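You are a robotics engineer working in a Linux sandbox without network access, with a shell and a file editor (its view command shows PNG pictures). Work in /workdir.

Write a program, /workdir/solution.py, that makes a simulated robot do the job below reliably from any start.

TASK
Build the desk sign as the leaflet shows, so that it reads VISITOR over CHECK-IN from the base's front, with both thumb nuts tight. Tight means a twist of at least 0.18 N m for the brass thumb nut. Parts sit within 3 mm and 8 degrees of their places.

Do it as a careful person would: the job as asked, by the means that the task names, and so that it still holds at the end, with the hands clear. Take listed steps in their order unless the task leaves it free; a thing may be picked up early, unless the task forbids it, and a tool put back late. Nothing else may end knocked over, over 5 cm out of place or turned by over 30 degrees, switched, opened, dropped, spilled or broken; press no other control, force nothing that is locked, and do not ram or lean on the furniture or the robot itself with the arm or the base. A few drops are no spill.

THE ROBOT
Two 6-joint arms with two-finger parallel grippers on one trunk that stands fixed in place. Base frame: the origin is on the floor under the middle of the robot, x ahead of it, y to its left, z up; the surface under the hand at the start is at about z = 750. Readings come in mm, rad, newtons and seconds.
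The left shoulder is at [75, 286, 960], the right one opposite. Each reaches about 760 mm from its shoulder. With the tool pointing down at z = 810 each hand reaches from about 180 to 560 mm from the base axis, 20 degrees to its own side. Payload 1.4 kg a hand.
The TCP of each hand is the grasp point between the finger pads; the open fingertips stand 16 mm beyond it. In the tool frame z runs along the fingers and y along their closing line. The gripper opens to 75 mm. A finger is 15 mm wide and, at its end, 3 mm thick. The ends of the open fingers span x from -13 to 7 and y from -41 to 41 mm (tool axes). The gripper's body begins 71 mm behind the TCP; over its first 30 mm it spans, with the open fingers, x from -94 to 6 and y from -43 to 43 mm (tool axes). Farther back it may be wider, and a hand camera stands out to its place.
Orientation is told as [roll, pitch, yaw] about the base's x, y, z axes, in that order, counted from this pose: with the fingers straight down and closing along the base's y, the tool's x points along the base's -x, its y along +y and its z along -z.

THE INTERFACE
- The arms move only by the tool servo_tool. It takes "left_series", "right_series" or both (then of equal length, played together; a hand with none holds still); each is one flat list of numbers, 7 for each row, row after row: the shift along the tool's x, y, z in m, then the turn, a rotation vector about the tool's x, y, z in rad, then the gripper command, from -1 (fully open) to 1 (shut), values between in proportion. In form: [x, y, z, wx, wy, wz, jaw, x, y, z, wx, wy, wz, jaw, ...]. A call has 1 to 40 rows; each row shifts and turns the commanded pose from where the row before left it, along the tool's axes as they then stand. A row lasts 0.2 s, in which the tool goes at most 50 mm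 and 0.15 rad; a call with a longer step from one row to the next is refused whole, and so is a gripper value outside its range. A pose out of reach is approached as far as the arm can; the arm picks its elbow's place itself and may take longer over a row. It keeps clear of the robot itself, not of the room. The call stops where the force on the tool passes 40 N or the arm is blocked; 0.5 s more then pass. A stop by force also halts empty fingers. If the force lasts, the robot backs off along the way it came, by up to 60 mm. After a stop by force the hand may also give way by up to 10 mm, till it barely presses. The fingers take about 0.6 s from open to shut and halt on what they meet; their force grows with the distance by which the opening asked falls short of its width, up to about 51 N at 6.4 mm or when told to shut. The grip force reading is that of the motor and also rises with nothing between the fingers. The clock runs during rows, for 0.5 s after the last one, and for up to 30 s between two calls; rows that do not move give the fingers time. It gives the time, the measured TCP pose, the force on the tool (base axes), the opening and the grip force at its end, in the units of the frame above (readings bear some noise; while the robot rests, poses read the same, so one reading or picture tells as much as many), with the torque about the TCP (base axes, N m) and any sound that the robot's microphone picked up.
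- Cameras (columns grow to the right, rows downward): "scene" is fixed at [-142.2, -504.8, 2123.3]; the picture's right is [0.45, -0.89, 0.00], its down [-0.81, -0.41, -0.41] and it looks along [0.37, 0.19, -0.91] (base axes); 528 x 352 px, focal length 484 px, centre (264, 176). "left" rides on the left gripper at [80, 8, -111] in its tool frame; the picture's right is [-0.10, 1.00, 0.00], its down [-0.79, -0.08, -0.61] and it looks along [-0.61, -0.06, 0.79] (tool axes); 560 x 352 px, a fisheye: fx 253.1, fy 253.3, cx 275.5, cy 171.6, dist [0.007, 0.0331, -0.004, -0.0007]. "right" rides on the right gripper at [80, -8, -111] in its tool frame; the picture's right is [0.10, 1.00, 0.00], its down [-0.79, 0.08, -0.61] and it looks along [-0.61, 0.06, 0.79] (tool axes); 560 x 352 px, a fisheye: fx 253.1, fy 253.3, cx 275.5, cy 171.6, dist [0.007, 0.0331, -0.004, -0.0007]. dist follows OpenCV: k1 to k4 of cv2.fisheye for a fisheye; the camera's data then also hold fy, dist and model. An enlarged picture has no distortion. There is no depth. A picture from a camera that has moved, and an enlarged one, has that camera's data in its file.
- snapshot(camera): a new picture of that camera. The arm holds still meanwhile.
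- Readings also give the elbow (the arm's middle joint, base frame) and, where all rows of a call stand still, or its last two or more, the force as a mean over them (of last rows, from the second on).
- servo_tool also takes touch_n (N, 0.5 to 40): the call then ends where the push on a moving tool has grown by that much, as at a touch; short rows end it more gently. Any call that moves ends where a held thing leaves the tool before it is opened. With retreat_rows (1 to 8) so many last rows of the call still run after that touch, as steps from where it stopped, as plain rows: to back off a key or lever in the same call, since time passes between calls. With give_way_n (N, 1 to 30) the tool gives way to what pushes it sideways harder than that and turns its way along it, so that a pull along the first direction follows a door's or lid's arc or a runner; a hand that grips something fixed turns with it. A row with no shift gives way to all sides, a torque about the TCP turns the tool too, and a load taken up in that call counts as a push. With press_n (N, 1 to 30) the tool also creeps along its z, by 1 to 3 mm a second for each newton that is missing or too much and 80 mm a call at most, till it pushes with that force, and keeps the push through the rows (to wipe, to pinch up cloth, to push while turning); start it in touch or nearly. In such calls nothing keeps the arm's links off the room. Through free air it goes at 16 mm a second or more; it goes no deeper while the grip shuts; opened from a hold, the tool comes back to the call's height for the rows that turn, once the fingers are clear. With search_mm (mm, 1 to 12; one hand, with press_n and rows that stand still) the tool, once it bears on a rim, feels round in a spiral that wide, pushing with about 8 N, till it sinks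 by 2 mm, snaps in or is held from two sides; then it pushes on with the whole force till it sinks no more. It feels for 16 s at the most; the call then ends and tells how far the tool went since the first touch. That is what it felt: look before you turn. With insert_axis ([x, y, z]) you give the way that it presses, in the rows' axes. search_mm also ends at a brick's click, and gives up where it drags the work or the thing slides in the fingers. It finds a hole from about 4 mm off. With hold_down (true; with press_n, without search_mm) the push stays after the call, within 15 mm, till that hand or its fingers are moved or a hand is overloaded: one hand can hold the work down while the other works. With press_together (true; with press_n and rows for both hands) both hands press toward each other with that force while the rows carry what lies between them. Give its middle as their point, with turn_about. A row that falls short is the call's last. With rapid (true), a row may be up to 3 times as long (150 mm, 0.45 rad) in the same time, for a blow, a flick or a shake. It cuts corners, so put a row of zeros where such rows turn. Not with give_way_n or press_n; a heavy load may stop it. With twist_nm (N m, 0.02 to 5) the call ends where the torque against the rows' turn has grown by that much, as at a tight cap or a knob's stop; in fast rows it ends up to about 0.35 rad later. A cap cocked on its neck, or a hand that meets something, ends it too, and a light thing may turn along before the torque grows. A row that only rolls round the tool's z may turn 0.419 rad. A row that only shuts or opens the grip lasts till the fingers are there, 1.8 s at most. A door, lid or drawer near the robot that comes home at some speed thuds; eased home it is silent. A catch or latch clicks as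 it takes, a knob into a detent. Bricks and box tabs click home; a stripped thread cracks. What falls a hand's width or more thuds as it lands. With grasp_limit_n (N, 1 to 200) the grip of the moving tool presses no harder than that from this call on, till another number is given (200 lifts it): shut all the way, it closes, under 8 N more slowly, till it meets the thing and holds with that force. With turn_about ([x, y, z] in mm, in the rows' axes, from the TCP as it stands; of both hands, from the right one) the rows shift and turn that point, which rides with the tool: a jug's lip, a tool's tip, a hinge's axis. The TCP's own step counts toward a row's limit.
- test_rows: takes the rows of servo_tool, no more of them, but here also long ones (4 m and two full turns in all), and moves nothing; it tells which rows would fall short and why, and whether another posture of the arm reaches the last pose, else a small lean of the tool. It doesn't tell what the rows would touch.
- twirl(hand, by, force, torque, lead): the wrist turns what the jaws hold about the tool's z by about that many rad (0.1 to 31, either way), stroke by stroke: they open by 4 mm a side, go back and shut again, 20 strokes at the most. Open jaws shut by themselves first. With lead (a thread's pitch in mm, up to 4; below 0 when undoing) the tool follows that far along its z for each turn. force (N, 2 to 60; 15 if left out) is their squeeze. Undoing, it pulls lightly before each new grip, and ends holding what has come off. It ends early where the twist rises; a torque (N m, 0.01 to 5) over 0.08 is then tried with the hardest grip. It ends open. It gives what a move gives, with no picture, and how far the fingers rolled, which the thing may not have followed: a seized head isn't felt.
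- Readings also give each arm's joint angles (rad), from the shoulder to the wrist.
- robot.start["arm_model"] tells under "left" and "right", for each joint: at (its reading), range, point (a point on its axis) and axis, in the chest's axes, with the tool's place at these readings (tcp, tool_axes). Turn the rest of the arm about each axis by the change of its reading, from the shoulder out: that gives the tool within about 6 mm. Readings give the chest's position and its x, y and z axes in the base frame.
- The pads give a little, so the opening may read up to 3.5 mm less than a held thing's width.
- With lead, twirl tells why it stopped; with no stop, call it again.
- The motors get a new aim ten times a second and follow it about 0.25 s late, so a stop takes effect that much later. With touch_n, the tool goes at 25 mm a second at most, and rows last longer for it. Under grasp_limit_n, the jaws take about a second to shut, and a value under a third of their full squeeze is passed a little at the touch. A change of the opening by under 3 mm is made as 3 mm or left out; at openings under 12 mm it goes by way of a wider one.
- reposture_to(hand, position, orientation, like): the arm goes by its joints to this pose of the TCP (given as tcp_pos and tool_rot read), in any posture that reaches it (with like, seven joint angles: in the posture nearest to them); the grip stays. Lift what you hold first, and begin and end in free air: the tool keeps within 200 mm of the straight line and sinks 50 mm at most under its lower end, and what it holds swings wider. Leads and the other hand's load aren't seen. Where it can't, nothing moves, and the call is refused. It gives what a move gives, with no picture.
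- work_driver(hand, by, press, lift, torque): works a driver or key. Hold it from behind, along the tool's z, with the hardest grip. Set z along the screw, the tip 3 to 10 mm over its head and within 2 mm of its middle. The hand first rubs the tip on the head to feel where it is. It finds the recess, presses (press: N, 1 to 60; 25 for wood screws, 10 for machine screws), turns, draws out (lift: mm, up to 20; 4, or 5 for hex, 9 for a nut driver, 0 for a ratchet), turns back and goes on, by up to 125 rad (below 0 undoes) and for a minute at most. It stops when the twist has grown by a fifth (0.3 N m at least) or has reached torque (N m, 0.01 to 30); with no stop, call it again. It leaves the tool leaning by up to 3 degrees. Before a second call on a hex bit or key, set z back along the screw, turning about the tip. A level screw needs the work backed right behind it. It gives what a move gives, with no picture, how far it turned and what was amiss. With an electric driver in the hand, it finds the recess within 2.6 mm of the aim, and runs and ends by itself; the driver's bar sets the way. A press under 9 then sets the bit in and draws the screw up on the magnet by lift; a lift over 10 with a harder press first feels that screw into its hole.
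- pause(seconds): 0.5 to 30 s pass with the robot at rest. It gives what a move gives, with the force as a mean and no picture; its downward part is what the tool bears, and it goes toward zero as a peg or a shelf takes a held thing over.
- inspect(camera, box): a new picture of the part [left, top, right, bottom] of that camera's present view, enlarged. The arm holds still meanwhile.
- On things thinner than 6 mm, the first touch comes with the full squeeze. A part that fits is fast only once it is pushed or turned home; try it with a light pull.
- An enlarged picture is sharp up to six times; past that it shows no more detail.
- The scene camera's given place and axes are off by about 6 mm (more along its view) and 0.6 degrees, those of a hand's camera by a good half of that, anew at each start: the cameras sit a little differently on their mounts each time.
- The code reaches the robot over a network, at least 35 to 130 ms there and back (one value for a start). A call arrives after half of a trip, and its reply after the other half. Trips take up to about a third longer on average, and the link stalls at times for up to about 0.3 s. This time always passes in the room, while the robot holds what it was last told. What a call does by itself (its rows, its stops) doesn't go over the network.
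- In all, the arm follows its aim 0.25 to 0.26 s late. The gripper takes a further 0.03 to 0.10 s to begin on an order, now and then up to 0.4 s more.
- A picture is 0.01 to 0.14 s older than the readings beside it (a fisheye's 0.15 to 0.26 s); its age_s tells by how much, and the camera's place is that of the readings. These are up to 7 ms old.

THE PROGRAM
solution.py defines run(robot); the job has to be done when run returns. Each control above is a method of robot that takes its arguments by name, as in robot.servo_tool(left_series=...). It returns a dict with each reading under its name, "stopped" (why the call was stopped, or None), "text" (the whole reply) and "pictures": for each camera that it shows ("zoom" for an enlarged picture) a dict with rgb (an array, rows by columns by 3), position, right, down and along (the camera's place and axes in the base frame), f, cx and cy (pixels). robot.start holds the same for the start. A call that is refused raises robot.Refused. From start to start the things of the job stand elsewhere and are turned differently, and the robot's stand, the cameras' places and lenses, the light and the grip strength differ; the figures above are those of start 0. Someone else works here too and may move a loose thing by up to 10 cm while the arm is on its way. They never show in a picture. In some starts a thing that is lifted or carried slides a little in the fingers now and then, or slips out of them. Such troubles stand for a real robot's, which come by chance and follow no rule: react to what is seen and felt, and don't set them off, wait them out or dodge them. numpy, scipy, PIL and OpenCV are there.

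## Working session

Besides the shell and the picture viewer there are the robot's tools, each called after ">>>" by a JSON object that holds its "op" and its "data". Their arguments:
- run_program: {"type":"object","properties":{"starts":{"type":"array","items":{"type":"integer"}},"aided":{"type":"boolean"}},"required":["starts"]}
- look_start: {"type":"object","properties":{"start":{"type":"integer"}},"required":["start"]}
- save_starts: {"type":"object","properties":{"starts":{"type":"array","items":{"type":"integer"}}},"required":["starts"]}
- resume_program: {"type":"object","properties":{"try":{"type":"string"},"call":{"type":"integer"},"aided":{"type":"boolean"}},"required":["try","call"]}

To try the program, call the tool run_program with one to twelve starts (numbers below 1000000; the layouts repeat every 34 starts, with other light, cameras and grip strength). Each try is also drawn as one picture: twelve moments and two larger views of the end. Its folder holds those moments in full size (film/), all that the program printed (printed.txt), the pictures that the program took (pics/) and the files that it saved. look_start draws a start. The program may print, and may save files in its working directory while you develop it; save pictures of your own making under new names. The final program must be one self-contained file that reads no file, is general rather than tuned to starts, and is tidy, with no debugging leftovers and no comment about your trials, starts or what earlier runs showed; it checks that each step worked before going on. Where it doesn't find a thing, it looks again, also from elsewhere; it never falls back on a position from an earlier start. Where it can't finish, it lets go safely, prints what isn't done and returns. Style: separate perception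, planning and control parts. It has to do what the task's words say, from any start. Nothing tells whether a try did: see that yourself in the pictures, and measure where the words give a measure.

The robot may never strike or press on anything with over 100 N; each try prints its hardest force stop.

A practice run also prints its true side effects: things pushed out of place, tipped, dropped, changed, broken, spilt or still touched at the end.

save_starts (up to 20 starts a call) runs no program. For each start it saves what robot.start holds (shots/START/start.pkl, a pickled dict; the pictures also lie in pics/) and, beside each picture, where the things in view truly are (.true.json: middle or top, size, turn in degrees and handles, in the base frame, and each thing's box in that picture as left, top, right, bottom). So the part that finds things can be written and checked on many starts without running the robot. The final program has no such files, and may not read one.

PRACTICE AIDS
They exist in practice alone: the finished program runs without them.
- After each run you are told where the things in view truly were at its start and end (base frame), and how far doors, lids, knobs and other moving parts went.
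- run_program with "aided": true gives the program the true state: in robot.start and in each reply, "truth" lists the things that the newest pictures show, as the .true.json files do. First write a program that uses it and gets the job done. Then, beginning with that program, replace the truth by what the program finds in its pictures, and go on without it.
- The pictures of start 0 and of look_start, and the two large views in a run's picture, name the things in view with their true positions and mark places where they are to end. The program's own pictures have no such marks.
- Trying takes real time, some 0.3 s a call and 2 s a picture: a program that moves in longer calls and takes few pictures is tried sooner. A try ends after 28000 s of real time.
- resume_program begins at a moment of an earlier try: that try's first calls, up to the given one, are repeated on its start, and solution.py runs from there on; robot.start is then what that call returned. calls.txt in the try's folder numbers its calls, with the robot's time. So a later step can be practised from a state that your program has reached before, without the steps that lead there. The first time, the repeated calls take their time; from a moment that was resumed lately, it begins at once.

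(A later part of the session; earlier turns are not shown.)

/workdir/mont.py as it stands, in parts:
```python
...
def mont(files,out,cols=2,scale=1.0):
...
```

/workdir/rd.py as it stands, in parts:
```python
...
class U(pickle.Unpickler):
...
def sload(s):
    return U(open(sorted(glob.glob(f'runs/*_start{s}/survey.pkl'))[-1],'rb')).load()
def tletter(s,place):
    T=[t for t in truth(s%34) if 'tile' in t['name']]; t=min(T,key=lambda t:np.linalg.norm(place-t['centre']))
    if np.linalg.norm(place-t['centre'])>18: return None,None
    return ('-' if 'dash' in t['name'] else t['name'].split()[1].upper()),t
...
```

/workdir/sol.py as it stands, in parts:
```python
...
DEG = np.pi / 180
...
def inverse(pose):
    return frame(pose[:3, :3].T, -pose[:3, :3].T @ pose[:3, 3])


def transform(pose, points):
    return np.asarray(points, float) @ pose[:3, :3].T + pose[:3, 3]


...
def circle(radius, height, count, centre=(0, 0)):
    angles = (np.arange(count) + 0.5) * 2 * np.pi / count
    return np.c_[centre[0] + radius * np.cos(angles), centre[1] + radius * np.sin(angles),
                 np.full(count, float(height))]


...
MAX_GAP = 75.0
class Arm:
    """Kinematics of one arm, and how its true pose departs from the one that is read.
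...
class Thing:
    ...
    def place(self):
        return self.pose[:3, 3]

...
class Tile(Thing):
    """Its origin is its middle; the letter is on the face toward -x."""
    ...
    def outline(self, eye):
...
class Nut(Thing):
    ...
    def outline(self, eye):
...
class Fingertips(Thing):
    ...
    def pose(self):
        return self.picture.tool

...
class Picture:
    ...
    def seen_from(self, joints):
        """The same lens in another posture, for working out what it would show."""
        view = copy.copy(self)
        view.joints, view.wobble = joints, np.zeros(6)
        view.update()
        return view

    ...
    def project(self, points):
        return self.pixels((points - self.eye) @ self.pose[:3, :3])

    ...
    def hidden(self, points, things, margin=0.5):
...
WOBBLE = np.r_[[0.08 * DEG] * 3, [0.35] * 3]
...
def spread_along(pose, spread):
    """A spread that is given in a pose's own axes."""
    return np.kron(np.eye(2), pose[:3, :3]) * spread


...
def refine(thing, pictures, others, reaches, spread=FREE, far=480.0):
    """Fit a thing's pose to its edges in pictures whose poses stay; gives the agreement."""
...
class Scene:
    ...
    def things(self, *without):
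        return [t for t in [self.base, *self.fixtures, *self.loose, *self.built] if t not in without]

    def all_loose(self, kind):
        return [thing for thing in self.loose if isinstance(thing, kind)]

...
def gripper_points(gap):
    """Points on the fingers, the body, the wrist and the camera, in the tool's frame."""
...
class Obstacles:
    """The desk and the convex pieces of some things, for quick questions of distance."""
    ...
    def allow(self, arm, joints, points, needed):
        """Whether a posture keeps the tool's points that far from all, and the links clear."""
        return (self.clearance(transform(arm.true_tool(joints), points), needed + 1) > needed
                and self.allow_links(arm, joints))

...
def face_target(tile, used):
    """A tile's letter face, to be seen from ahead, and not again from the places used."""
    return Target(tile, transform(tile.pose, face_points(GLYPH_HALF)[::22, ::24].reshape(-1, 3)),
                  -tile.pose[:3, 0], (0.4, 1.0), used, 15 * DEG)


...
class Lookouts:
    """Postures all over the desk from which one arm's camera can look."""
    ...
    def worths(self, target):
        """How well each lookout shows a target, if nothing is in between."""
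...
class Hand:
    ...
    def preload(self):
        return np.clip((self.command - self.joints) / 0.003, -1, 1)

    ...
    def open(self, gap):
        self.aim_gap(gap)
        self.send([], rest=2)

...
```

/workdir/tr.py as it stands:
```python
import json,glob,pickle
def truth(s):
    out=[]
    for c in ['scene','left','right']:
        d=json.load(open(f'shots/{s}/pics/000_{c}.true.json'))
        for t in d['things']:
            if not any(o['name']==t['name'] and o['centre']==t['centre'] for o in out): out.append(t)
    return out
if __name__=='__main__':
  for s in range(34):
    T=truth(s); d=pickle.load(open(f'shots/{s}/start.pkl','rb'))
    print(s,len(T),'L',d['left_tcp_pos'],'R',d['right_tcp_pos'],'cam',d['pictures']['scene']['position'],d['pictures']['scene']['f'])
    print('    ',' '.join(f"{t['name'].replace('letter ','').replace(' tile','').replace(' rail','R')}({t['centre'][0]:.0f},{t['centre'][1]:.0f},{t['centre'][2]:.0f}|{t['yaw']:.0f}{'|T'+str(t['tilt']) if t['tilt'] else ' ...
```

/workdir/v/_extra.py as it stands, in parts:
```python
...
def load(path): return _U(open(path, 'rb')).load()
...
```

```bash
cd /workdir; cat runs/022_start1/log.txt | head -90; cat runs/022_start1/printed.txt
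```

```text
    0.0 #0  survey
   64.3 #46 scene Base [ 414.6 -204.3  750. ] z[ 0. -0.  1.] yaw-0
   Tray [ 458. -506.  750.] z[0. 0. 1.] yaw0
   Tray [458.  98. 750.] z[0. 0. 1.] yaw0
   Leaflet [ 654.  -192.6  750. ] z[-0.  0.  1.] yaw-6
   Stand [ 8.2 -2.3 -0. ] z[-0.  0.  1.] yaw0
   Cradle [ 540.5 -204.5  750. ] z[0. 0. 1.] yaw-0
   Cradle [ 540.7 -204.4  750. ] z[0. 0. 1.] yaw-0
   Rail [ 509.5 -204.4  763.6] z[0. 0. 1.] yaw-0
   Rail [ 571.7 -204.5  763.8] z[-0. -0.  1.] yaw-0
   Tile [ 293.5 -288.8  774. ] z[-0.  0.  1.] yaw-51
   Tile [406.9 198.7 763.2] z[-0.93 -0.01 -0.36] yaw89
   Tile [ 611.1 -463.5  774. ] z[-0. -0.  1.] yaw153
   Tile [455.8  96.7 778.3] z[-0.  0.  1.] yaw-1
   Tile [ 530.  -557.7  778.3] z[-0. -0.  1.] yaw1
   Tile [599.1  65.7 774. ] z[0. 0. 1.] yaw5
   Tile [671.8 104.4 774. ] z[-0. -0.  1.] yaw123
   Tile [279.8  32.4 774. ] z[-0. -0.  1.] yaw-153
   Tile [ 282.  -502.5  774. ] z[0. 0. 1.] yaw-16
   Tile [321.  131.1 774. ] z[-0. -0.  1.] yaw-159
   Tile [ 277.  -648.9  774. ] z[-0.  0.  1.] yaw-57
   Tile [368.8 251.9 774. ] z[0. 0. 1.] yaw-8
   Tile [531.6 149.1 778.4] z[-0.  0.  1.] yaw-1
   Tile [ 677.2 -468.9  760. ] z[-0.03 -0.19  0.98] yaw-96
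   Tile [ 454.4 -505.2  778.3] z[-0. -0.  1.] yaw-0
   Nut [ 408.3 -457.   770.6] z[-0.  0.  1.] yaw-7
   Nut [368.4  -2.6 761. ] z[0. 0. 1.] yaw-14
   97.4 #48   read Tile@[ 293 -289  774] ('C', False)
   97.4 #49   read Tile@[599  66 774] ('E', False)
   97.4 #50   read Tile@[ 282 -503  774] ('N', False)
  104.8 #52   read Tile@[407 199 763] ('V', True)
  104.8 #53   read Tile@[321 131 774] ('C', False)
  116.0 #56   read Tile@[ 277 -649  774] ('I', False)
  116.0 #57   read Tile@[ 677 -469  760] ('K', False)
  122.1 #59   read Tile@[369 252 774] ('T', False)
  127.2 #61   read Tile@[280  32 774] ('-', False)
  131.2 #63   read Tile@[672 104 774] (None, False)
  143.7 #69 TROUBLE a tile can't be made out TileV@[407 199 763] < study run <module> _run_code _run_module_as_main
  152.6 #73 TROUBLE a tile can't be made out Tile@[ 611 -464  774] < study run <module> _run_code _run_module_as_main
  166.5 #79 TROUBLE a tile can't be made out Tile@[456  97 778] < study run <module> _run_code _run_module_as_main
  180.1 #85   study Tile@[ 529 -554  781] [ 530.  -557.7  778.3] z[-0. -0.  1.] yaw1 -> [ 529.  -554.1  780.7] z[-0. -0.  1.] yaw1 fit 0.21
  202.3 #92 TROUBLE a tile can't be made out Tile@[672 104 774] < study run <module> _run_code _run_module_as_main
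  211.0 #98 TROUBLE a tile can't be made out Tile@[532 149 778] < study run <module> _run_code _run_module_as_main
  223.4 #103 TROUBLE a tile can't be made out TileK@[ 677 -469  760] < study run <module> _run_code _run_module_as_main
  231.8 #109   study Tile@[ 452 -503  781] [ 454.4 -505.2  778.3] z[-0. -0.  1.] yaw-0 -> [ 452.4 -503.   780.9] z[ 0. -0.  1.] yaw-1 fit 0.85
  241.3 #115 TROUBLE a thumb nut can't be made out Nut@[ 408 -457  771] < study run <module> _run_code _run_module_as_main
  261.6 #122   study Nut@[367  -4 761] [368.4  -2.6 761. ] z[0. 0. 1.] yaw-14 -> [366.8  -4.4 761.3] z[0. 0. 1.] yaw-14 fit 0.51
t 64 131 262 -??????CCEIKNTV 2 2
```

```bash
cd /workdir; cat > q1.py <<'E'
from rd import *
s=int(sys.argv[1]); D=sload(s); sc=D['scene']
for side,arm in D['arms'].items():
    lens=[p for p in D['survey'] if p.arm is arm][0]
    L=Lookouts(arm,lens,sc.base)
    print(side,len(L.postures))
    for t in sc.all_loose(Tile):
        if t.letter is None:
            tg=face_target(t,[]); w=L.worths(tg); ob=Obstacles(sc.things())
            ks=np.flatnonzero(w); al=[k for k in ks if ob.allow(arm,L.postures[k],gripper_points(MAX_GAP),30.)]
            cnt=Counter()
            for k in al:
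                v=lens.seen_from(L.postures[k])
                h=[type(o).__name__ for o in sc.things(t) if v.hidden(tg.points,[o],1.5).any()]
                cnt[tuple(h)]+=1
            print(tletter(s,t.place)[0],t.place.round(),t.pose[:3,0].round(2),len(ks),len(al),dict(cnt))
E
python q1.py 1
```

```text
right 1994
O [ 611. -464.  774.] [-0.89  0.46 -0.  ] 0 0 {}
I [456.  97. 778.] [ 1.   -0.01 -0.  ] 155 114 {('Tray',): 114}
I [ 529. -554.  781.] [ 1.    0.01 -0.  ] 239 200 {(): 189, ('Base',): 1, ('Tile',): 10}
None [672. 104. 774.] [-0.55  0.83 -0.  ] 8 8 {(): 8}
S [532. 149. 778.] [ 1.   -0.01 -0.  ] 120 92 {('Base', 'Tray'): 6, ('Tray', 'Tile'): 10, ('Tray',): 76}
H [ 452. -503.  781.] [ 1.   -0.02  0.  ] 248 190 {(): 190}
left 1046
O [ 611. -464.  774.] [-0.89  0.46 -0.  ] 0 0 {}
I [456.  97. 778.] [ 1.   -0.01 -0.  ] 216 172 {('Tray',): 172}
I [ 529. -554.  781.] [ 1.    0.01 -0.  ] 0 0 {}
None [672. 104. 774.] [-0.55  0.83 -0.  ] 0 0 {}
S [532. 149. 778.] [ 1.   -0.01 -0.  ] 223 193 {('Tray',): 192, ('Tray', 'Tile'): 1}
H [ 452. -503.  781.] [ 1.   -0.02  0.  ] 6 4 {(): 4}
```

```bash
cd /workdir; python - <<'E'
from tr import truth
for t in truth(1): print(t['name'],t['centre'],t['yaw'],t['tilt'])
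E
cat > q2.py <<'E'
from rd import *
s=int(sys.argv[1]); D=sload(s); sc=D['scene']; ims=[]
for t,pose,pics in D['studies']:
    t.pose=pose
    for p in pics[:3]:
        im=(255*(p.rgb[...,::-1]/255.)**.75).astype('u1').copy()
        e=t.outline(transform(inverse(t.pose),p.eye))
        for uv in p.project(transform(t.pose,e.points)):
            if np.abs(uv).max()<2000: cv2.circle(im,tuple(int(round(v*16)) for v in uv),24,(0,255,0),-1,cv2.LINE_AA,4)
        cv2.putText(im,f'{p.arm.side[0]} {np.linalg.norm(p.eye-t.place):.0f} f{p.focal[0]:.0f} {im.shape[0]} {t.place.round()}',(5,25),0,.8,(0,255,255),2)
        ims.append(cv2.resize(im,(230,230),interpolation=cv2.INTER_AREA))
    ims+= [np.zeros((230,230,3),'u1')]*(3-len(pics[:3]))
mont(ims,'v/a.png',6)
E
python q2.py 1
```

```text
slotted rail [566.0, -200.0, 771.0] -90.0 0
top rail [504.0, -200.0, 769.0] -90.0 0
letter c tile [317.0, 134.0, 774.0] 112.0 0
letter h tile [449.0, -500.0, 779.0] -90.0 0
letter e tile [592.0, 69.0, 774.0] -85.0 0
letter c tile [289.0, -284.0, 774.0] -141.0 0
letter k tile [661.0, -454.0, 774.0] -179.0 0
dash tile [276.0, 36.0, 774.0] 118.0 0
letter i tile [450.0, 100.0, 779.0] -90.0 0
letter n tile [278.0, -498.0, 774.0] -106.0 0
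letter v tile [401.0, 201.0, 764.0] 180.0 70
letter i tile [524.0, -552.0, 779.0] -90.0 0
letter s tile [525.0, 152.0, 779.0] -90.0 0
letter i tile [273.0, -642.0, 774.0] -148.0 0
letter t tile [363.0, 254.0, 774.0] -98.0 0
letter o tile [606.0, -459.0, 774.0] 64.0 0
```

View /workdir/v/a.png

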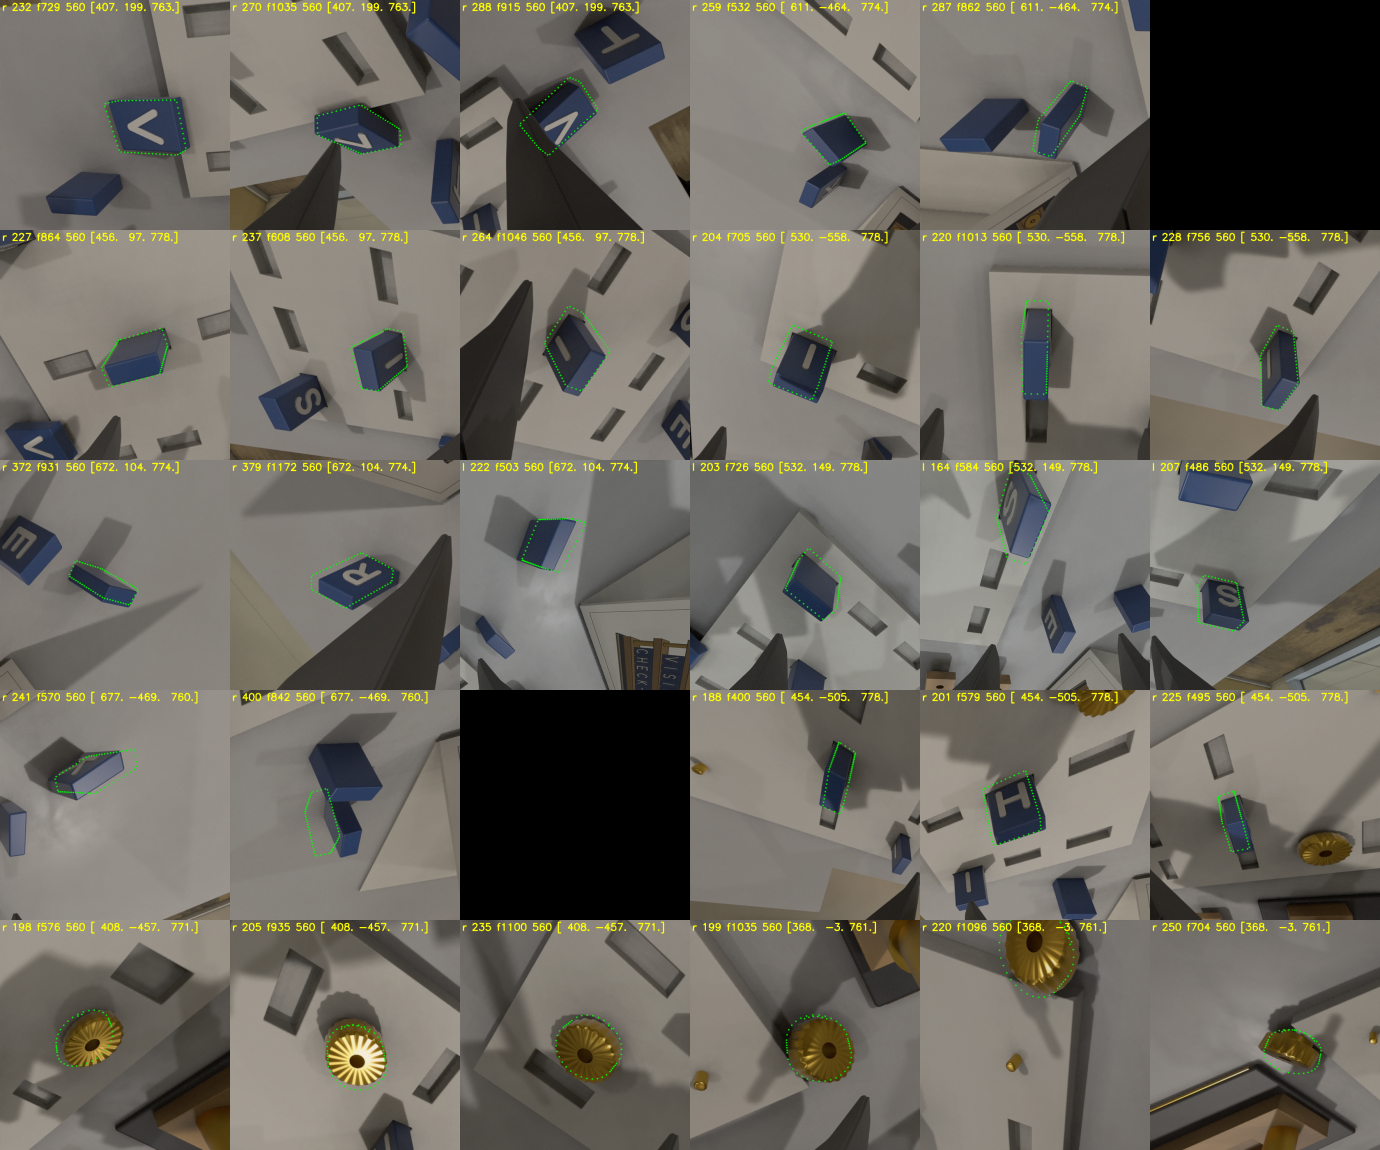

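```bash
cd /workdir; cat > q3.py <<'E'
from rd import *
s=int(sys.argv[1]); D=sload(s); sc=D['scene']
for t,pose,pics in D['studies']: t.pose=pose
L=[(t,p) for t,pose,p in D['reads']]+[(t,p) for t,pose,pics in D['studies'] for p in pics]
for t,p in L:
    if not isinstance(t,Tile): continue
    seen=Tile(t.pose)
    sp=spread_along(p.pose,np.r_[[1e-4]*3,8,8,.01])
    f=refine(seen,[p],sc.things(t),(8,5,3,2),sp)
    d=p.pose[:3,:3].T@(seen.place-t.place); loc=transform(inverse(p.pose),t.place)
    print(p.arm.side[0],t.place.round(),f'fit {f:.2f} d',d[:2].round(1),'dir',(np.arctan(loc[:2]/loc[2])/DEG).round(),'dist',round(np.linalg.norm(loc)),'q',(p.joints/DEG).round(),'pre',p.preload.round(1))
for side,a in D['arms'].items(): print(side,(a.errors/Arm.SPREAD).round(1))
for p in D['survey']: print(p.arm.side[0],(p.joints/DEG).round(),(p.wobble/WOBBLE).round(1))
E
python q3.py 1; ls runs/022_start1/pics | head -50 | tr '\n' ' '; cat runs/022_start1/pics/0[4-5]*zoom.json | head -30
```

```text
r [ 293. -289.  774.] fit 0.89 d [-1.6 -0.1] dir [-30.  -9.] dist 334 q [ 25. -18. 130.  43.  -1.  71.] pre [-1.  -1.   1.  -1.   1.   0.2]
r [599.  66. 774.] fit 0.00 d [0. 0.] dir [ 33. -21.] dist 525 q [ 25. -18. 130.  43.  -1.  71.] pre [-1.  -1.   1.  -1.   1.   0.1]
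r [ 282. -503.  774.] fit 0.96 d [-3.4 -0. ] dir [-44.  13.] dist 477 q [ 25. -18. 130.  43.  -1.  71.] pre [-1.  -1.   1.  -1.   1.   0.1]
r [407. 199. 763.] fit 0.67 d [1.2 1.9] dir [-21. -25.] dist 229 q [  60.   62.   37.   81.    1. -108.] pre [ 1.  1. -1.  1.  1. -1.]
r [321. 131. 774.] fit 0.85 d [1.  1.4] dir [-0. -6.] dist 238 q [  60.   62.   37.   81.    1. -108.] pre [ 1.  1. -1.  1.  1. -1.]
r [ 277. -649.  774.] fit 0.00 d [0. 0.] dir [-42.  15.] dist 493 q [-12.  15.  97.  42.  -1.  72.] pre [-1.  1.  1. -1. -1.  1.]
r [ 677. -469.  760.] fit 0.34 d [ 0.2 -0.3] dir [ 10. -11.] dist 436 q [-12.  15.  97.  42.  -1.  72.] pre [-1.  1.  1. -1. -1.  1.]
r [369. 252. 774.] fit 0.94 d [-3.3 -0.1] dir [ 2. -8.] dist 291 q [61. 45. 68. 41.  1. 36.] pre [ 0.9  1.   1.  -1.   1.  -1. ]
r [280.  32. 774.] fit 0.89 d [ 2.5 -1.4] dir [ 25. -12.] dist 243 q [ 59.  62.  39.  80.  -0. -72.] pre [ 0.3  1.  -1.   1.  -1.  -1. ]
r [672. 104. 774.] fit 0.68 d [1.8 5.8] dir [-25.  -1.] dist 374 q [  24.   47.   68.   41.    0. -108.] pre [ 0.3 -1.   1.  -1.   1.  -1. ]
r [407. 199. 763.] fit 0.69 d [ 2.7 -1.4] dir [-20. -26.] dist 232 q [  60.   60.   41.   78.    0. -109.] pre [ 1.  1. -1.  1.  1. -1.]
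r [407. 199. 763.] fit 0.70 d [-1.4  0. ] dir [-10.  -9.] dist 270 q [60. 47. 68. 41. -1.  0.] pre [-0.4 -1.   1.  -1.  -1.   1. ]
r [407. 199. 763.] fit 0.87 d [-0.7  3. ] dir [21. -3.] dist 288 q [ 60.  61.  38.  80.  -0. 108.] pre [-0.2  1.  -1.   1.   1.   1. ]
r [ 611. -464.  774.] fit 0.86 d [1.2 1.7] dir [-36. -22.] dist 259 q [ -1.  61.  39.  80.  -0. -36.] pre [-0.2 -1.   1.  -1.   1.  -1. ]
r [ 611. -464.  774.] fit 0.52 d [2.3 1.8] dir [-30.  -2.] dist 287 q [ -24.   43.   74.   64.    0. -108.] pre [ 0.2 -1.   1.  -1.   1.  -1. ]
r [456.  97. 778.] fit 0.97 d [ 1.7 -0.7] dir [-10. -17.] dist 227 q [  49.   59.   42.   78.    0. -109.] pre [ 0.9 -1.   1.  -1.  -1.  -1. ]
r [456.  97. 778.] fit 0.98 d [1.6 0.3] dir [-34. -17.] dist 237 q [ 59.  63.  38.  80.   0. -36.] pre [ 0.9  1.  -1.   1.   1.   1. ]
r [456.  97. 778.] fit 0.82 d [-1.9  3.1] dir [-7.  1.] dist 264 q [ 49.  47.  68.  40.  -0. 108.] pre [-0.8 -1.   1.  -1.  -1.   1. ]
r [ 530. -558.  778.] fit 0.78 d [3.  2.2] dir [  2. -20.] dist 204 q [-25.  46.  70.  40.   1. -36.] pre [-0.8 -1.   1.   1.   1.  -1. ]
r [ 530. -558.  778.] fit 0.70 d [0.9 3. ] dir [  0. -16.] dist 220 q [ -24.   62.   37.   80.    0. -108.] pre [-0.1  1.  -1.   1.  -1.  -1. ]
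r [ 530. -558.  778.] fit 0.66 d [ 0.9 -0.2] dir [-19. -13.] dist 228 q [-24.  47.  68.  40.   0.  36.] pre [-1. -1.  1. -1. -1.  1.]
r [672. 104. 774.] fit 0.56 d [-1.1  2.9] dir [ 21. -29.] dist 372 q [25. 46. 51. 59. -0. 72.] pre [ 0.6 -1.  -0.8  1.  -1.   1. ]
r [672. 104. 774.] fit 0.73 d [5.1 2.2] dir [-23.  -3.] dist 379 q [  24.   46.   68.   41.    0. -108.] pre [ 0.2  1.   1.  -1.   1.  -1. ]
l [672. 104. 774.] fit 0.86 d [-5.7 -0.4] dir [ 31. -34.] dist 222 q [-24.  62.  36.  81.  -0. 108.] pre [-1.  -0.6  1.  -1.   1.   1. ]
l [532. 149. 778.] fit 0.61 d [-2.4  1.1] dir [ -8. -15.] dist 203 q [-24.  62.  38.  81.   0. 108.] pre [ 1. -1.  1. -1.  1.  1.]
l [532. 149. 778.] fit 0.51 d [ 1.5 -3.2] dir [ -9. -32.] dist 164 q [-24.  48.  68.  41.  -1.  36.] pre [-1. -1.  1. -1. -1. -1.]
l [532. 149. 778.] fit 0.99 d [ 4.  -0.1] dir [ 31. -17.] dist 207 q [-24.  46.  69.  40.   0. -36.] pre [-1. -1.  1. -1.  1. -1.]
r [ 677. -469.  760.] fit 0.22 d [-8.6  1.9] dir [ 31. -35.] dist 241 q [-24.  62.  39.  80.   0. 108.] pre [ 0.2  1.   1.   0.3 -1.   1. ]
r [ 677. -469.  760.] fit 0.00 d [0. 0.] dir [ 36. -20.] dist 400 q [-36.  46.  51.  58.  -0.   0.] pre [-0.7 -1.   1.  -1.  -1.  -1. ]
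r [ 454. -505.  778.] fit 0.82 d [-2.3 -1. ] dir [-35. -35.] dist 188 q [-24.  46.  68.  41.   0.  36.] pre [ 0.3  1.   1.  -1.   1.   1. ]
r [ 454. -505.  778.] fit 0.69 d [ 2.6 -0.3] dir [ 23. -26.] dist 201 q [-36.  32.  92.  31.  -0.   0.] pre [-1. -1.  1. -1. -1. -1.]
r [ 454. -505.  778.] fit 0.87 d [3.4 2. ] dir [ 39. -11.] dist 225 q [-24.  46.  70.  40.   0. -72.] pre [ 1.  1. -1.  1.  1. -1.]
right [-0.1  0.2  0.1 -0.5  0.2 -0.8 -0.1 -1.5 -0.   0.4 -0.5  0.7 -0.9 -0.7 -0.9 -1.1 -0.3 -2.6  0.4  0.4 -0.9  0.3  1.5  0.5 -1.3 -0.7 -0.   0.6 -0.7 -1.5 -1.8]
left [ 0.2  0.4 -0.  -0.4 -0.7 -0.4  0.4 -1.6  0.1 -0.   0.1  0.7  1.9 -0.3 -0.1 -0.3 -0.8  0.2  0.6  0.1  0.1 -0.  -0.3  0.6 -1.  -3.2 -0.6  0.2 -0.9 -1.8 -3.7]
l [  -6.   15.   90.   66.    2. -101.] [-0.4 -0.4  1.9  0.2  0.7 -0.4]
l [-24.  -7. 110.  76.  -0. -99.] [-0.5 -0.7  0.1  1.1  1.3 -0.2]
l [-32.  23.  79.  66.  -4. -72.] [-0.8 -0.1 -1.3  0.3 -0.4  0.5]
l [-42.  23.  78.  76.  -9. -27.] [ 1.3  0.2 -0.3 -1.6 -0.1  0.4]
l [-46.   6. 103.  71.  -0.  34.] [-0.1  1.4 -1.5  0.7 -0.5  0.4]
l [-25.  24.  79.  61.  -9.  63.] [-0.1 -0.7  0.   0.8 -0.2 -0.8]
l [-6. 29. 72. 79. 10. 89.] [-0.5  2.7  0.5  2.   0.3  0.6]
l [ 16. -13. 117.  76.  -0. 101.] [-0.4 -1.2  0.5 -0.8  0.3 -0. ]
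l [  4. -10. 113.  78.  -0.  24.] [ 1.6  0.1 -0.3 -0.2 -0.9 -0.3]
r [ 14.   3. 101.  77.  -0.  14.] [ 0.2 -0.6  0.9 -0.2  0.4  0.7]
r [50. 10. 94. 69. -3. 20.] [ 0.9  0.  -0.5 -0.5 -0.1 -1. ]
r [20. 12. 94. 59.  3. 80.] [-0.   1.9 -0.3 -1.4 -1.   0.4]
r [-12.  21.  82.  77.  -0.  94.] [-0.3 -0.3  0.8  0.   0.2  0.4]
r [-39.  -5. 111.  79.   9.  61.] [ 0.8 -0.   0.2  0.3 -0.9  1. ]
r [-38.  20.  86.  65.   2.  77.] [-0.4 -1.5  0.2 -0.7  0.   1. ]
r [-58.  12.  91.  71.   1.  -8.] [ 0.3 -1.3  2.   0.1 -0.  -0.6]
r [-55.  31.  65.  84.   0. -89.] [ 0.3 -0.7  0.6 -0.  -0.7 -3.1]
r [-23.  35.  62.  71.  -5. -90.] [-2.2  0.4 -3.5 -0.6  1.4  2.1]
r [ -33.   -8.  116.   75.    9. -107.] [-0.9  0.6 -0.9  0.   0.4  0.2]
r [  7.  21.  85.  73.   0. -88.] [-1.   0.2 -1.6 -2.   1.6  2.3]
r [ 28.   7. 105.  63.  19. -71.] [-0.3 -1.1  2.2 -0.7 -0.3 -3.1]
r [ 44. -28. 128.  68. -14. -74.] [ 1.1 -0.9  0.7  0.5  1.1 -0.7]
000_left.json 000_left.png 000_right.json 000_right.png 000_scene.json 000_scene.png 004_left.json 004_left.png 006_left.json 006_left.png 008_left.json 008_left.png 011_left.json 011_left.png 013_left.json 013_left.png 016_left.json 016_left.png 018_left.json 018_left.png 020_left.json 020_left.png 023_left.json 023_left.png 027_right.json 027_right.png 029_right.json 029_right.png 032_right.json 032_right.png 034_right.json 034_right.png 036_right.json 036_right.png 039_right.json 039_right.png 041_right.json 041_right.png 044_right.json 044_right.png 046_right.json 046_right.png 048_right.json 048_right.png 051_right.json 051_right.png 053_right.json 053_right.png 055_right.json 055_right.png {"position": [197.7, -113.6, 1033.6], "right": [0.5832, 0.7216, 0.3731], "down": [0.3364, -0.6326, 0.6976], "along": [0.7394, -0.2813, -0.6117], "f": 1699.3, "cx": 1278.6, "cy":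 566.9, "age_s": 0.176}{"position": [197.7, -113.6, 1033.6], "right": [0.5831, 0.7215, 0.3734], "down": [0.3361, -0.6328, 0.6976], "along": [0.7396, -0.2812, -0.6115], "f": 1486.3, "cx": -702.0, "cy": 863.2, "age_s": 0.193}
```

```bash
cd /workdir; cat > q4.py <<'E'
from rd import *
for s in map(int,sys.argv[1:]):
    C=U(open(f'cal/cal{s}.pkl','rb')).load(); D=sload(s)
    for side in ('right','left'):
        print(side,'old',(C['arms'][side].errors/Arm.SPREAD).round(1)); print(side,'new',(D['arms'][side].errors/Arm.SPREAD).round(1))
        print(' wob old',np.array([p.wobble/WOBBLE for p in C['pics'][side]]).std(0).round(1),'new',np.array([p.wobble/WOBBLE for p in D['survey'] if p.arm.side==side]).std(0).round(1))
        for p in C['pics'][side][:5]: print('   ',(p.joints/DEG).round(),p.preload.round(1))
        for p in [p for p in D['survey'] if p.arm.side==side][:5]: print('  n',(p.joints/DEG).round(),p.preload.round(1))
E
python q4.py 1 17; cat xl.py | head -60; ls runs | tr '\n' ' '
```

```text
right old [-0.1  0.2 -0.1 -0.3  0.2 -0.9 -0.1 -1.5 -0.   0.4 -0.1  0.4 -0.8 -0.8 -0.8 -0.9 -0.2 -2.6  0.3  0.3 -0.6  0.2  1.   0.5 -0.8 -1.7 -0.3 -0.2 -0.6 -1.4 -1.4]
right new [-0.1  0.2  0.1 -0.5  0.2 -0.8 -0.1 -1.5 -0.   0.4 -0.5  0.7 -0.9 -0.7 -0.9 -1.1 -0.3 -2.6  0.4  0.4 -0.9  0.3  1.5  0.5 -1.3 -0.7 -0.   0.6 -0.7 -1.5 -1.8]
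 wob old [0.8 0.9 1.  0.8 0.7 1.4] new [0.9 0.9 1.4 0.7 0.8 1.6]
    [ 14.   3. 101.  76.   0.  14.] [-0.  -1.   0.8  1.  -1.   1. ]
    [50.  9. 96. 69. -2. 20.] [ 0.4  1.  -1.  -1.  -1.   1. ]
    [20. 12. 95. 60.  2. 80.] [-0.4  1.  -1.  -1.   1.   1. ]
    [-12.  20.  84.  76.   0.  93.] [ 0.4  1.  -1.   1.  -1.   1. ]
    [-38.  -4. 110.  79.   8.  62.] [-1. -1.  1.  1.  1. -1.]
  n [ 14.   3. 101.  77.  -0.  14.] [ 1. -1.  1.  1. -1.  1.]
  n [50. 10. 94. 69. -3. 20.] [ 1.  1. -1. -1. -1.  1.]
  n [20. 12. 94. 59.  3. 80.] [-1.  1. -1. -1.  1.  1.]
  n [-12.  21.  82.  77.  -0.  94.] [-1.  1. -1.  1. -1.  1.]
  n [-39.  -5. 111.  79.   9.  61.] [-1. -1.  1.  1.  1. -1.]
left old [ 0.2  0.4 -0.2 -0.3 -0.7 -0.5  0.4 -1.6  0.1  0.1  0.3  0.4  2.  -0.7  0.2 -0.2 -0.7  0.3  0.8  0.1  0.1 -0.1 -0.5  1.3 -1.1 -2.3 -0.6  0.3  0.1 -0.8 -2.1]
left new [ 0.2  0.4 -0.  -0.4 -0.7 -0.4  0.4 -1.6  0.1 -0.   0.1  0.7  1.9 -0.3 -0.1 -0.3 -0.8  0.2  0.6  0.1  0.1 -0.  -0.3  0.6 -1.  -3.2 -0.6  0.2 -0.9 -1.8 -3.7]
 wob old [0.5 0.9 0.2 0.8 0.4 0.6] new [0.8 1.1 1.  1.  0.6 0.5]
    [  4. -10. 113.  77.  -0.  23.] [-0.3 -1.   1.   1.   1.   1. ]
    [ 15. -12. 116.  77.  -0. 100.] [ 1.  -1.   1.  -1.   0.8  1. ]
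    [-6. 27. 73. 80.  9. 90.] [-0.7  1.  -1.  -1.   1.  -1. ]
    [-25.  25.  79.  61.  -8.  63.] [-1. -1.  1. -1. -1. -1.]
    [-45.   7. 102.  71.  -1.  35.] [-1. -1.  1.  1.  1. -1.]
  n [  -6.   15.   90.   66.    2. -101.] [-0.5  1.   1.  -1.   1.  -1. ]
  n [-24.  -7. 110.  76.  -0. -99.] [-0.3 -1.   1.   1.  -1.   1. ]
  n [-32.  23.  79.  66.  -4. -72.] [-0.7  1.  -1.  -1.  -1.   1. ]
  n [-42.  23.  78.  76.  -9. -27.] [-1. -1. -1.  1. -1.  1.]
  n [-46.   6. 103.  71.  -0.  34.] [-1. -1.  1. -1.  1.  1.]
right old [ 0.1  0.4  0.2 -0.6  0.8  1.6 -0.4 -2.4  0.  -0.4 -1.1  0.5  2.8 -0.3 -0.1 -0.4 -0.8 -0.4  0.6  0.3 -0.9  0.2  1.3  0.  -0.6 -2.3 -0.6  0.1 -0.5 -2.1 -1.5]
right new [ 0.3  0.4  0.3 -0.8  0.8  1.7 -0.4 -2.3  0.1 -0.1 -1.2  0.8  2.7 -0.1 -0.1 -0.4 -0.8 -0.4  0.3  0.4 -0.9  0.4  1.4  0.4 -1.9 -1.2  0.   0.7 -1.  -1.6 -4.1]
 wob old [0.6 0.9 0.7 0.8 0.6 0.7] new [1.3 1.1 1.2 1.  0.9 1.2]
    [ 14.   4. 100.  77.   0.  14.] [ 0.2 -1.   1.  -1.  -1.   1. ]
    [50.  9. 96. 69. -2. 20.] [ 0.  1. -1. -1. -1.  1.]
    [21. 11. 95. 60.  2. 80.] [-1.  1. -1. -1.  1.  1.]
    [-11.  20.  84.  75.   1.  93.] [ 0.2  1.  -1.   1.  -1.   1. ]
    [-39.  -5. 110.  79.   8.  61.] [-0.6 -1.   1.   1.   1.  -1. ]
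  n [ 14.   2. 101.  77.   1.  14.] [ 1. -1.  1. -1.  1.  1.]
  n [50. 10. 95. 69. -4. 20.] [ 1.  1. -1. -1. -1.  1.]
  n [20. 12. 95. 59.  2. 81.] [-1.  1. -1. -1.  1.  1.]
  n [-11.  20.  84.  75.  -0.  94.] [-1.  1. -1.  1. -1.  1.]
  n [-39.  -6. 111.  80.   9.  61.] [-1. -1.  1.  1.  1. -1.]
left old [ 0.1  0.6  0.   2.   0.5 -1.1  0.4 -2.7  0.   1.7  0.2 -0.5  0.7 -0.3 -0.7 -0.4  0.2  0.6  0.6  0.2  0.1  0.   0.1  0.5  0.2 -1.1 -1.1  0.3 -1.2 -2.4 -1.7]
left new [ 0.4  0.6  0.2  1.9  0.4 -1.1  0.2 -3.3  0.1  1.3  0.1 -0.3  1.  -0.6 -0.8 -0.6  0.1  0.8  0.4  0.2  0.6  0.1  0.1  0.6 -0.1  0.9 -1.3 -0.1 -1.2 -3.3 -3.6]
 wob old [1.3 1.2 1.4 1.7 0.5 0.8] new [0.9 1.  1.7 1.1 0.7 1. ]
    [  4. -10. 113.  78.  -0.  23.] [-1.  -1.   1.   0.4  1.   1. ]
    [ 15. -13. 117.  76.  -0. 100.] [ 1.  -1.   1.  -1.   0.6  1. ]
    [-6. 27. 74. 79.  9. 89.] [-0.4  1.  -1.   1.   1.  -1. ]
    [-25.  25.  80.  61.  -8.  63.] [ 0.7 -1.   0.7 -1.  -1.  -1. ]
    [-46.   7. 102.  71.  -0.  34.] [ 0.6 -1.   1.   1.   1.  -0.9]
  n [  -6.   14.   91.   65.    2. -101.] [-0.5  1.  -1.  -1.   1.  -1. ]
  n [-23.  -7. 110.  76.   0. -99.] [-1. -1.  1.  1. -1.  1.]
  n [-32.  23.  79.  67.  -4. -72.] [-1.  1. -1. -1. -1.  1.]
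  n [-42.  23.  77.  76.  -9. -27.] [-0.9 -1.  -1.   1.  -1.   1. ]
  n [-46.   5. 103.  71.   0.  34.] [ 0.8 -1.   1.  -1.   1.   1. ]
"""experiment helpers"""
import numpy as np, pickle, time
from scipy.spatial.transform import Rotation as Rot
np.set_printoptions(precision=3,suppress=True,linewidth=200)
R0=np.diag([-1.,1,-1]); SG={'right':1,'left':-1}
def rx(a): c,s=np.cos(a),np.sin(a); return np.array([[1,0,0],[0,c,-s],[0,s,c]])
def ry(a): c,s=np.cos(a),np.sin(a); return np.array([[c,0,s],[0,1,0],[-s,0,c]])
def rz(a): c,s=np.cos(a),np.sin(a); return np.array([[c,-s,0],[s,c,0],[0,0,1]])
def T(R=np.eye(3),p=(0,0,0)):
    M=np.eye(4); M[:3,:3]=R; M[:3,3]=p; return M
def inv(M): return T(M[:3,:3].T,-M[:3,:3].T@M[:3,3])
L1,L2,L3,BEND=264.,252.24,74.,1.811; TOOL=np.array([44,0,166.3])
LO=np.array([-2.5,-1.536,.035,-1.536,-1.536,-2.059]); HI=np.array([2.5,2.059,3.054,1.536,1.536,2.059])
def canon(side,q): s=SG[side]; return np.array([s*q[0],q[1],q[3],q[4],-s*(q[5]-np.pi/2),s*q[6]])
def fk(side,c):
    a1=c[1]-np.pi/2; a2=c[1]+c[2]-BEND; a3=c[1]+c[2]+c[3]-np.pi/2
    r=20+L1*np.cos(a1)+L2*np.cos(a2)+L3*np.cos(a3); z=960-L1*np.sin(a1)-L2*np.sin(a2)-L3*np.sin(a3)
    R=rz(c[0])@ry(a3-np.pi/2)@rx(c[4])@R0@rz(c[5])
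    return T(R,np.array([60+r*np.cos(c[0]),-300*SG[side]+r*np.sin(c[0]),z])+R@TOOL)
def ik(side,M,margin=0.02):
    R=M[:3,:3]; W=M[:3,3]-R@TOOL-[60,-300*SG[side],960]
    az=np.arctan2(W[1],W[0]); Q=rz(-az)@R; z=Q[:,2]
    roll=np.arcsin(np.clip(z[1],-1,1)); th=np.arctan2(-z[0],-z[2]); a3=th+np.pi/2
    S=(ry(th)@rx(roll)@R0).T@Q; spin=np.arctan2(S[1,0],S[0,0])
    r=np.hypot(W[0],W[1])-20-L3*np.cos(a3); h=-W[2]-L3*np.sin(a3)
    k=(r*r+h*h-L1*L1-L2*L2)/(2*L1*L2)
    if abs(k)>1: return None
    b=np.arccos(k); a1=np.arctan2(h,r)-np.arctan2(L2*np.sin(b),L1+L2*np.cos(b)); a2=a1+b
    c=np.array([az,a1+np.pi/2,a2-a1-np.pi/2+BEND,0,roll,spin]); c[3]=a3+np.pi/2-c[1]-c[2]
    return c if np.all(c>LO+margin) and np.all(c<HI-margin) else None
def pose(x,y,z,yaw=0,pitch=0,roll=0):
    "degrees; pitch, roll about the yawed axes"
    return T(rz(np.radians(yaw))@ry(np.radians(pitch))@rx(np.radians(roll))@R0,(x,y,z))
def read(r,side): return T(Rot.from_euler('xyz',r[side+'_tool_rot']).as_matrix()@R0,r[side+'_tcp_pos'])
class X:
    def __init__(s,robot):
        s.robot=robot; s.last=robot.start; s.cmd={k:read(robot.start,k) for k in SG}; s.jaw={k:-1. for k in SG}; s.log=[]; s.pics=[]
    def q(s,side): return canon(side,s.last[side+'_joint angles'])
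    def tcp(s,side): return read(s.last,side)
    def path(s,side,Ms,settle=2,**kw):
        rows=[]; c=s.cmd[side]
        for M in Ms:
            d=inv(c)@M; rows.append([*(d[:3,3]/1000),*Rot.from_matrix(d[:3,:3]).as_rotvec(),s.jaw[side]]); c=M
        rows+=[[0]*6+[s.jaw[side]]]*settle
        for i in range(0,len(rows),40):
            r=s.robot.servo_tool(**{side+'_series':[float(v) for w in rows[i:i+40] for v in w]},**kw); s.last=r
            if r['stopped']: break
        s.cmd[side]=c
        if r['stopped'] or 'short' in r['text']:
            print('STOP',r['stopped'],[l for l in r['text'].split('\n') if 'short' in l]); s.cmd[side]=s.tcp(side)
        s.log.append((side,s.cmd[side],{k:v for k,v in r.items() if k not in('pictures','text')}))
        return r
    def joints(s,side,c1,settle=2,speed=1,**kw):
        c0=ik(side,s.cmd[side],-1)
        for n in range(1,200):
            Ms=[fk(side,c0+(c1-c0)*i/n) for i in range(n+1)]
            D=[inv(a)@b for a,b in zip(Ms,Ms[1:])]
            if all(np.linalg.norm(d[:3,3])<45*speed and Rot.from_matrix(d[:3,:3]).magnitude()<.14*speed for d in D): break
        return s.path(side,Ms[1:],settle,**kw)
    def line(s,side,M,step=40,settle=2,**kw):
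003_start0 004_start0 005_start3 005_start5 006_start12 006_start5 007_start0 007_start1 007_start10 007_start11 007_start2 007_start3 007_start4 007_start5 007_start6 007_start7 007_start8 007_start9 008_start12 008_start13 008_start14 008_start15 008_start16 008_start17 008_start18 008_start19 008_start20 008_start21 008_start22 009_start0 010_start0 010_start5 011_start0 011_start5 012_start5 013_start0 013_start5 014_start0 014_start5 015_start0 015_start5 016_start0 016_start5 017_start5 018_start5 019_start5 020_start0 020_start5 021_start0 022_start1 022_start17 
```

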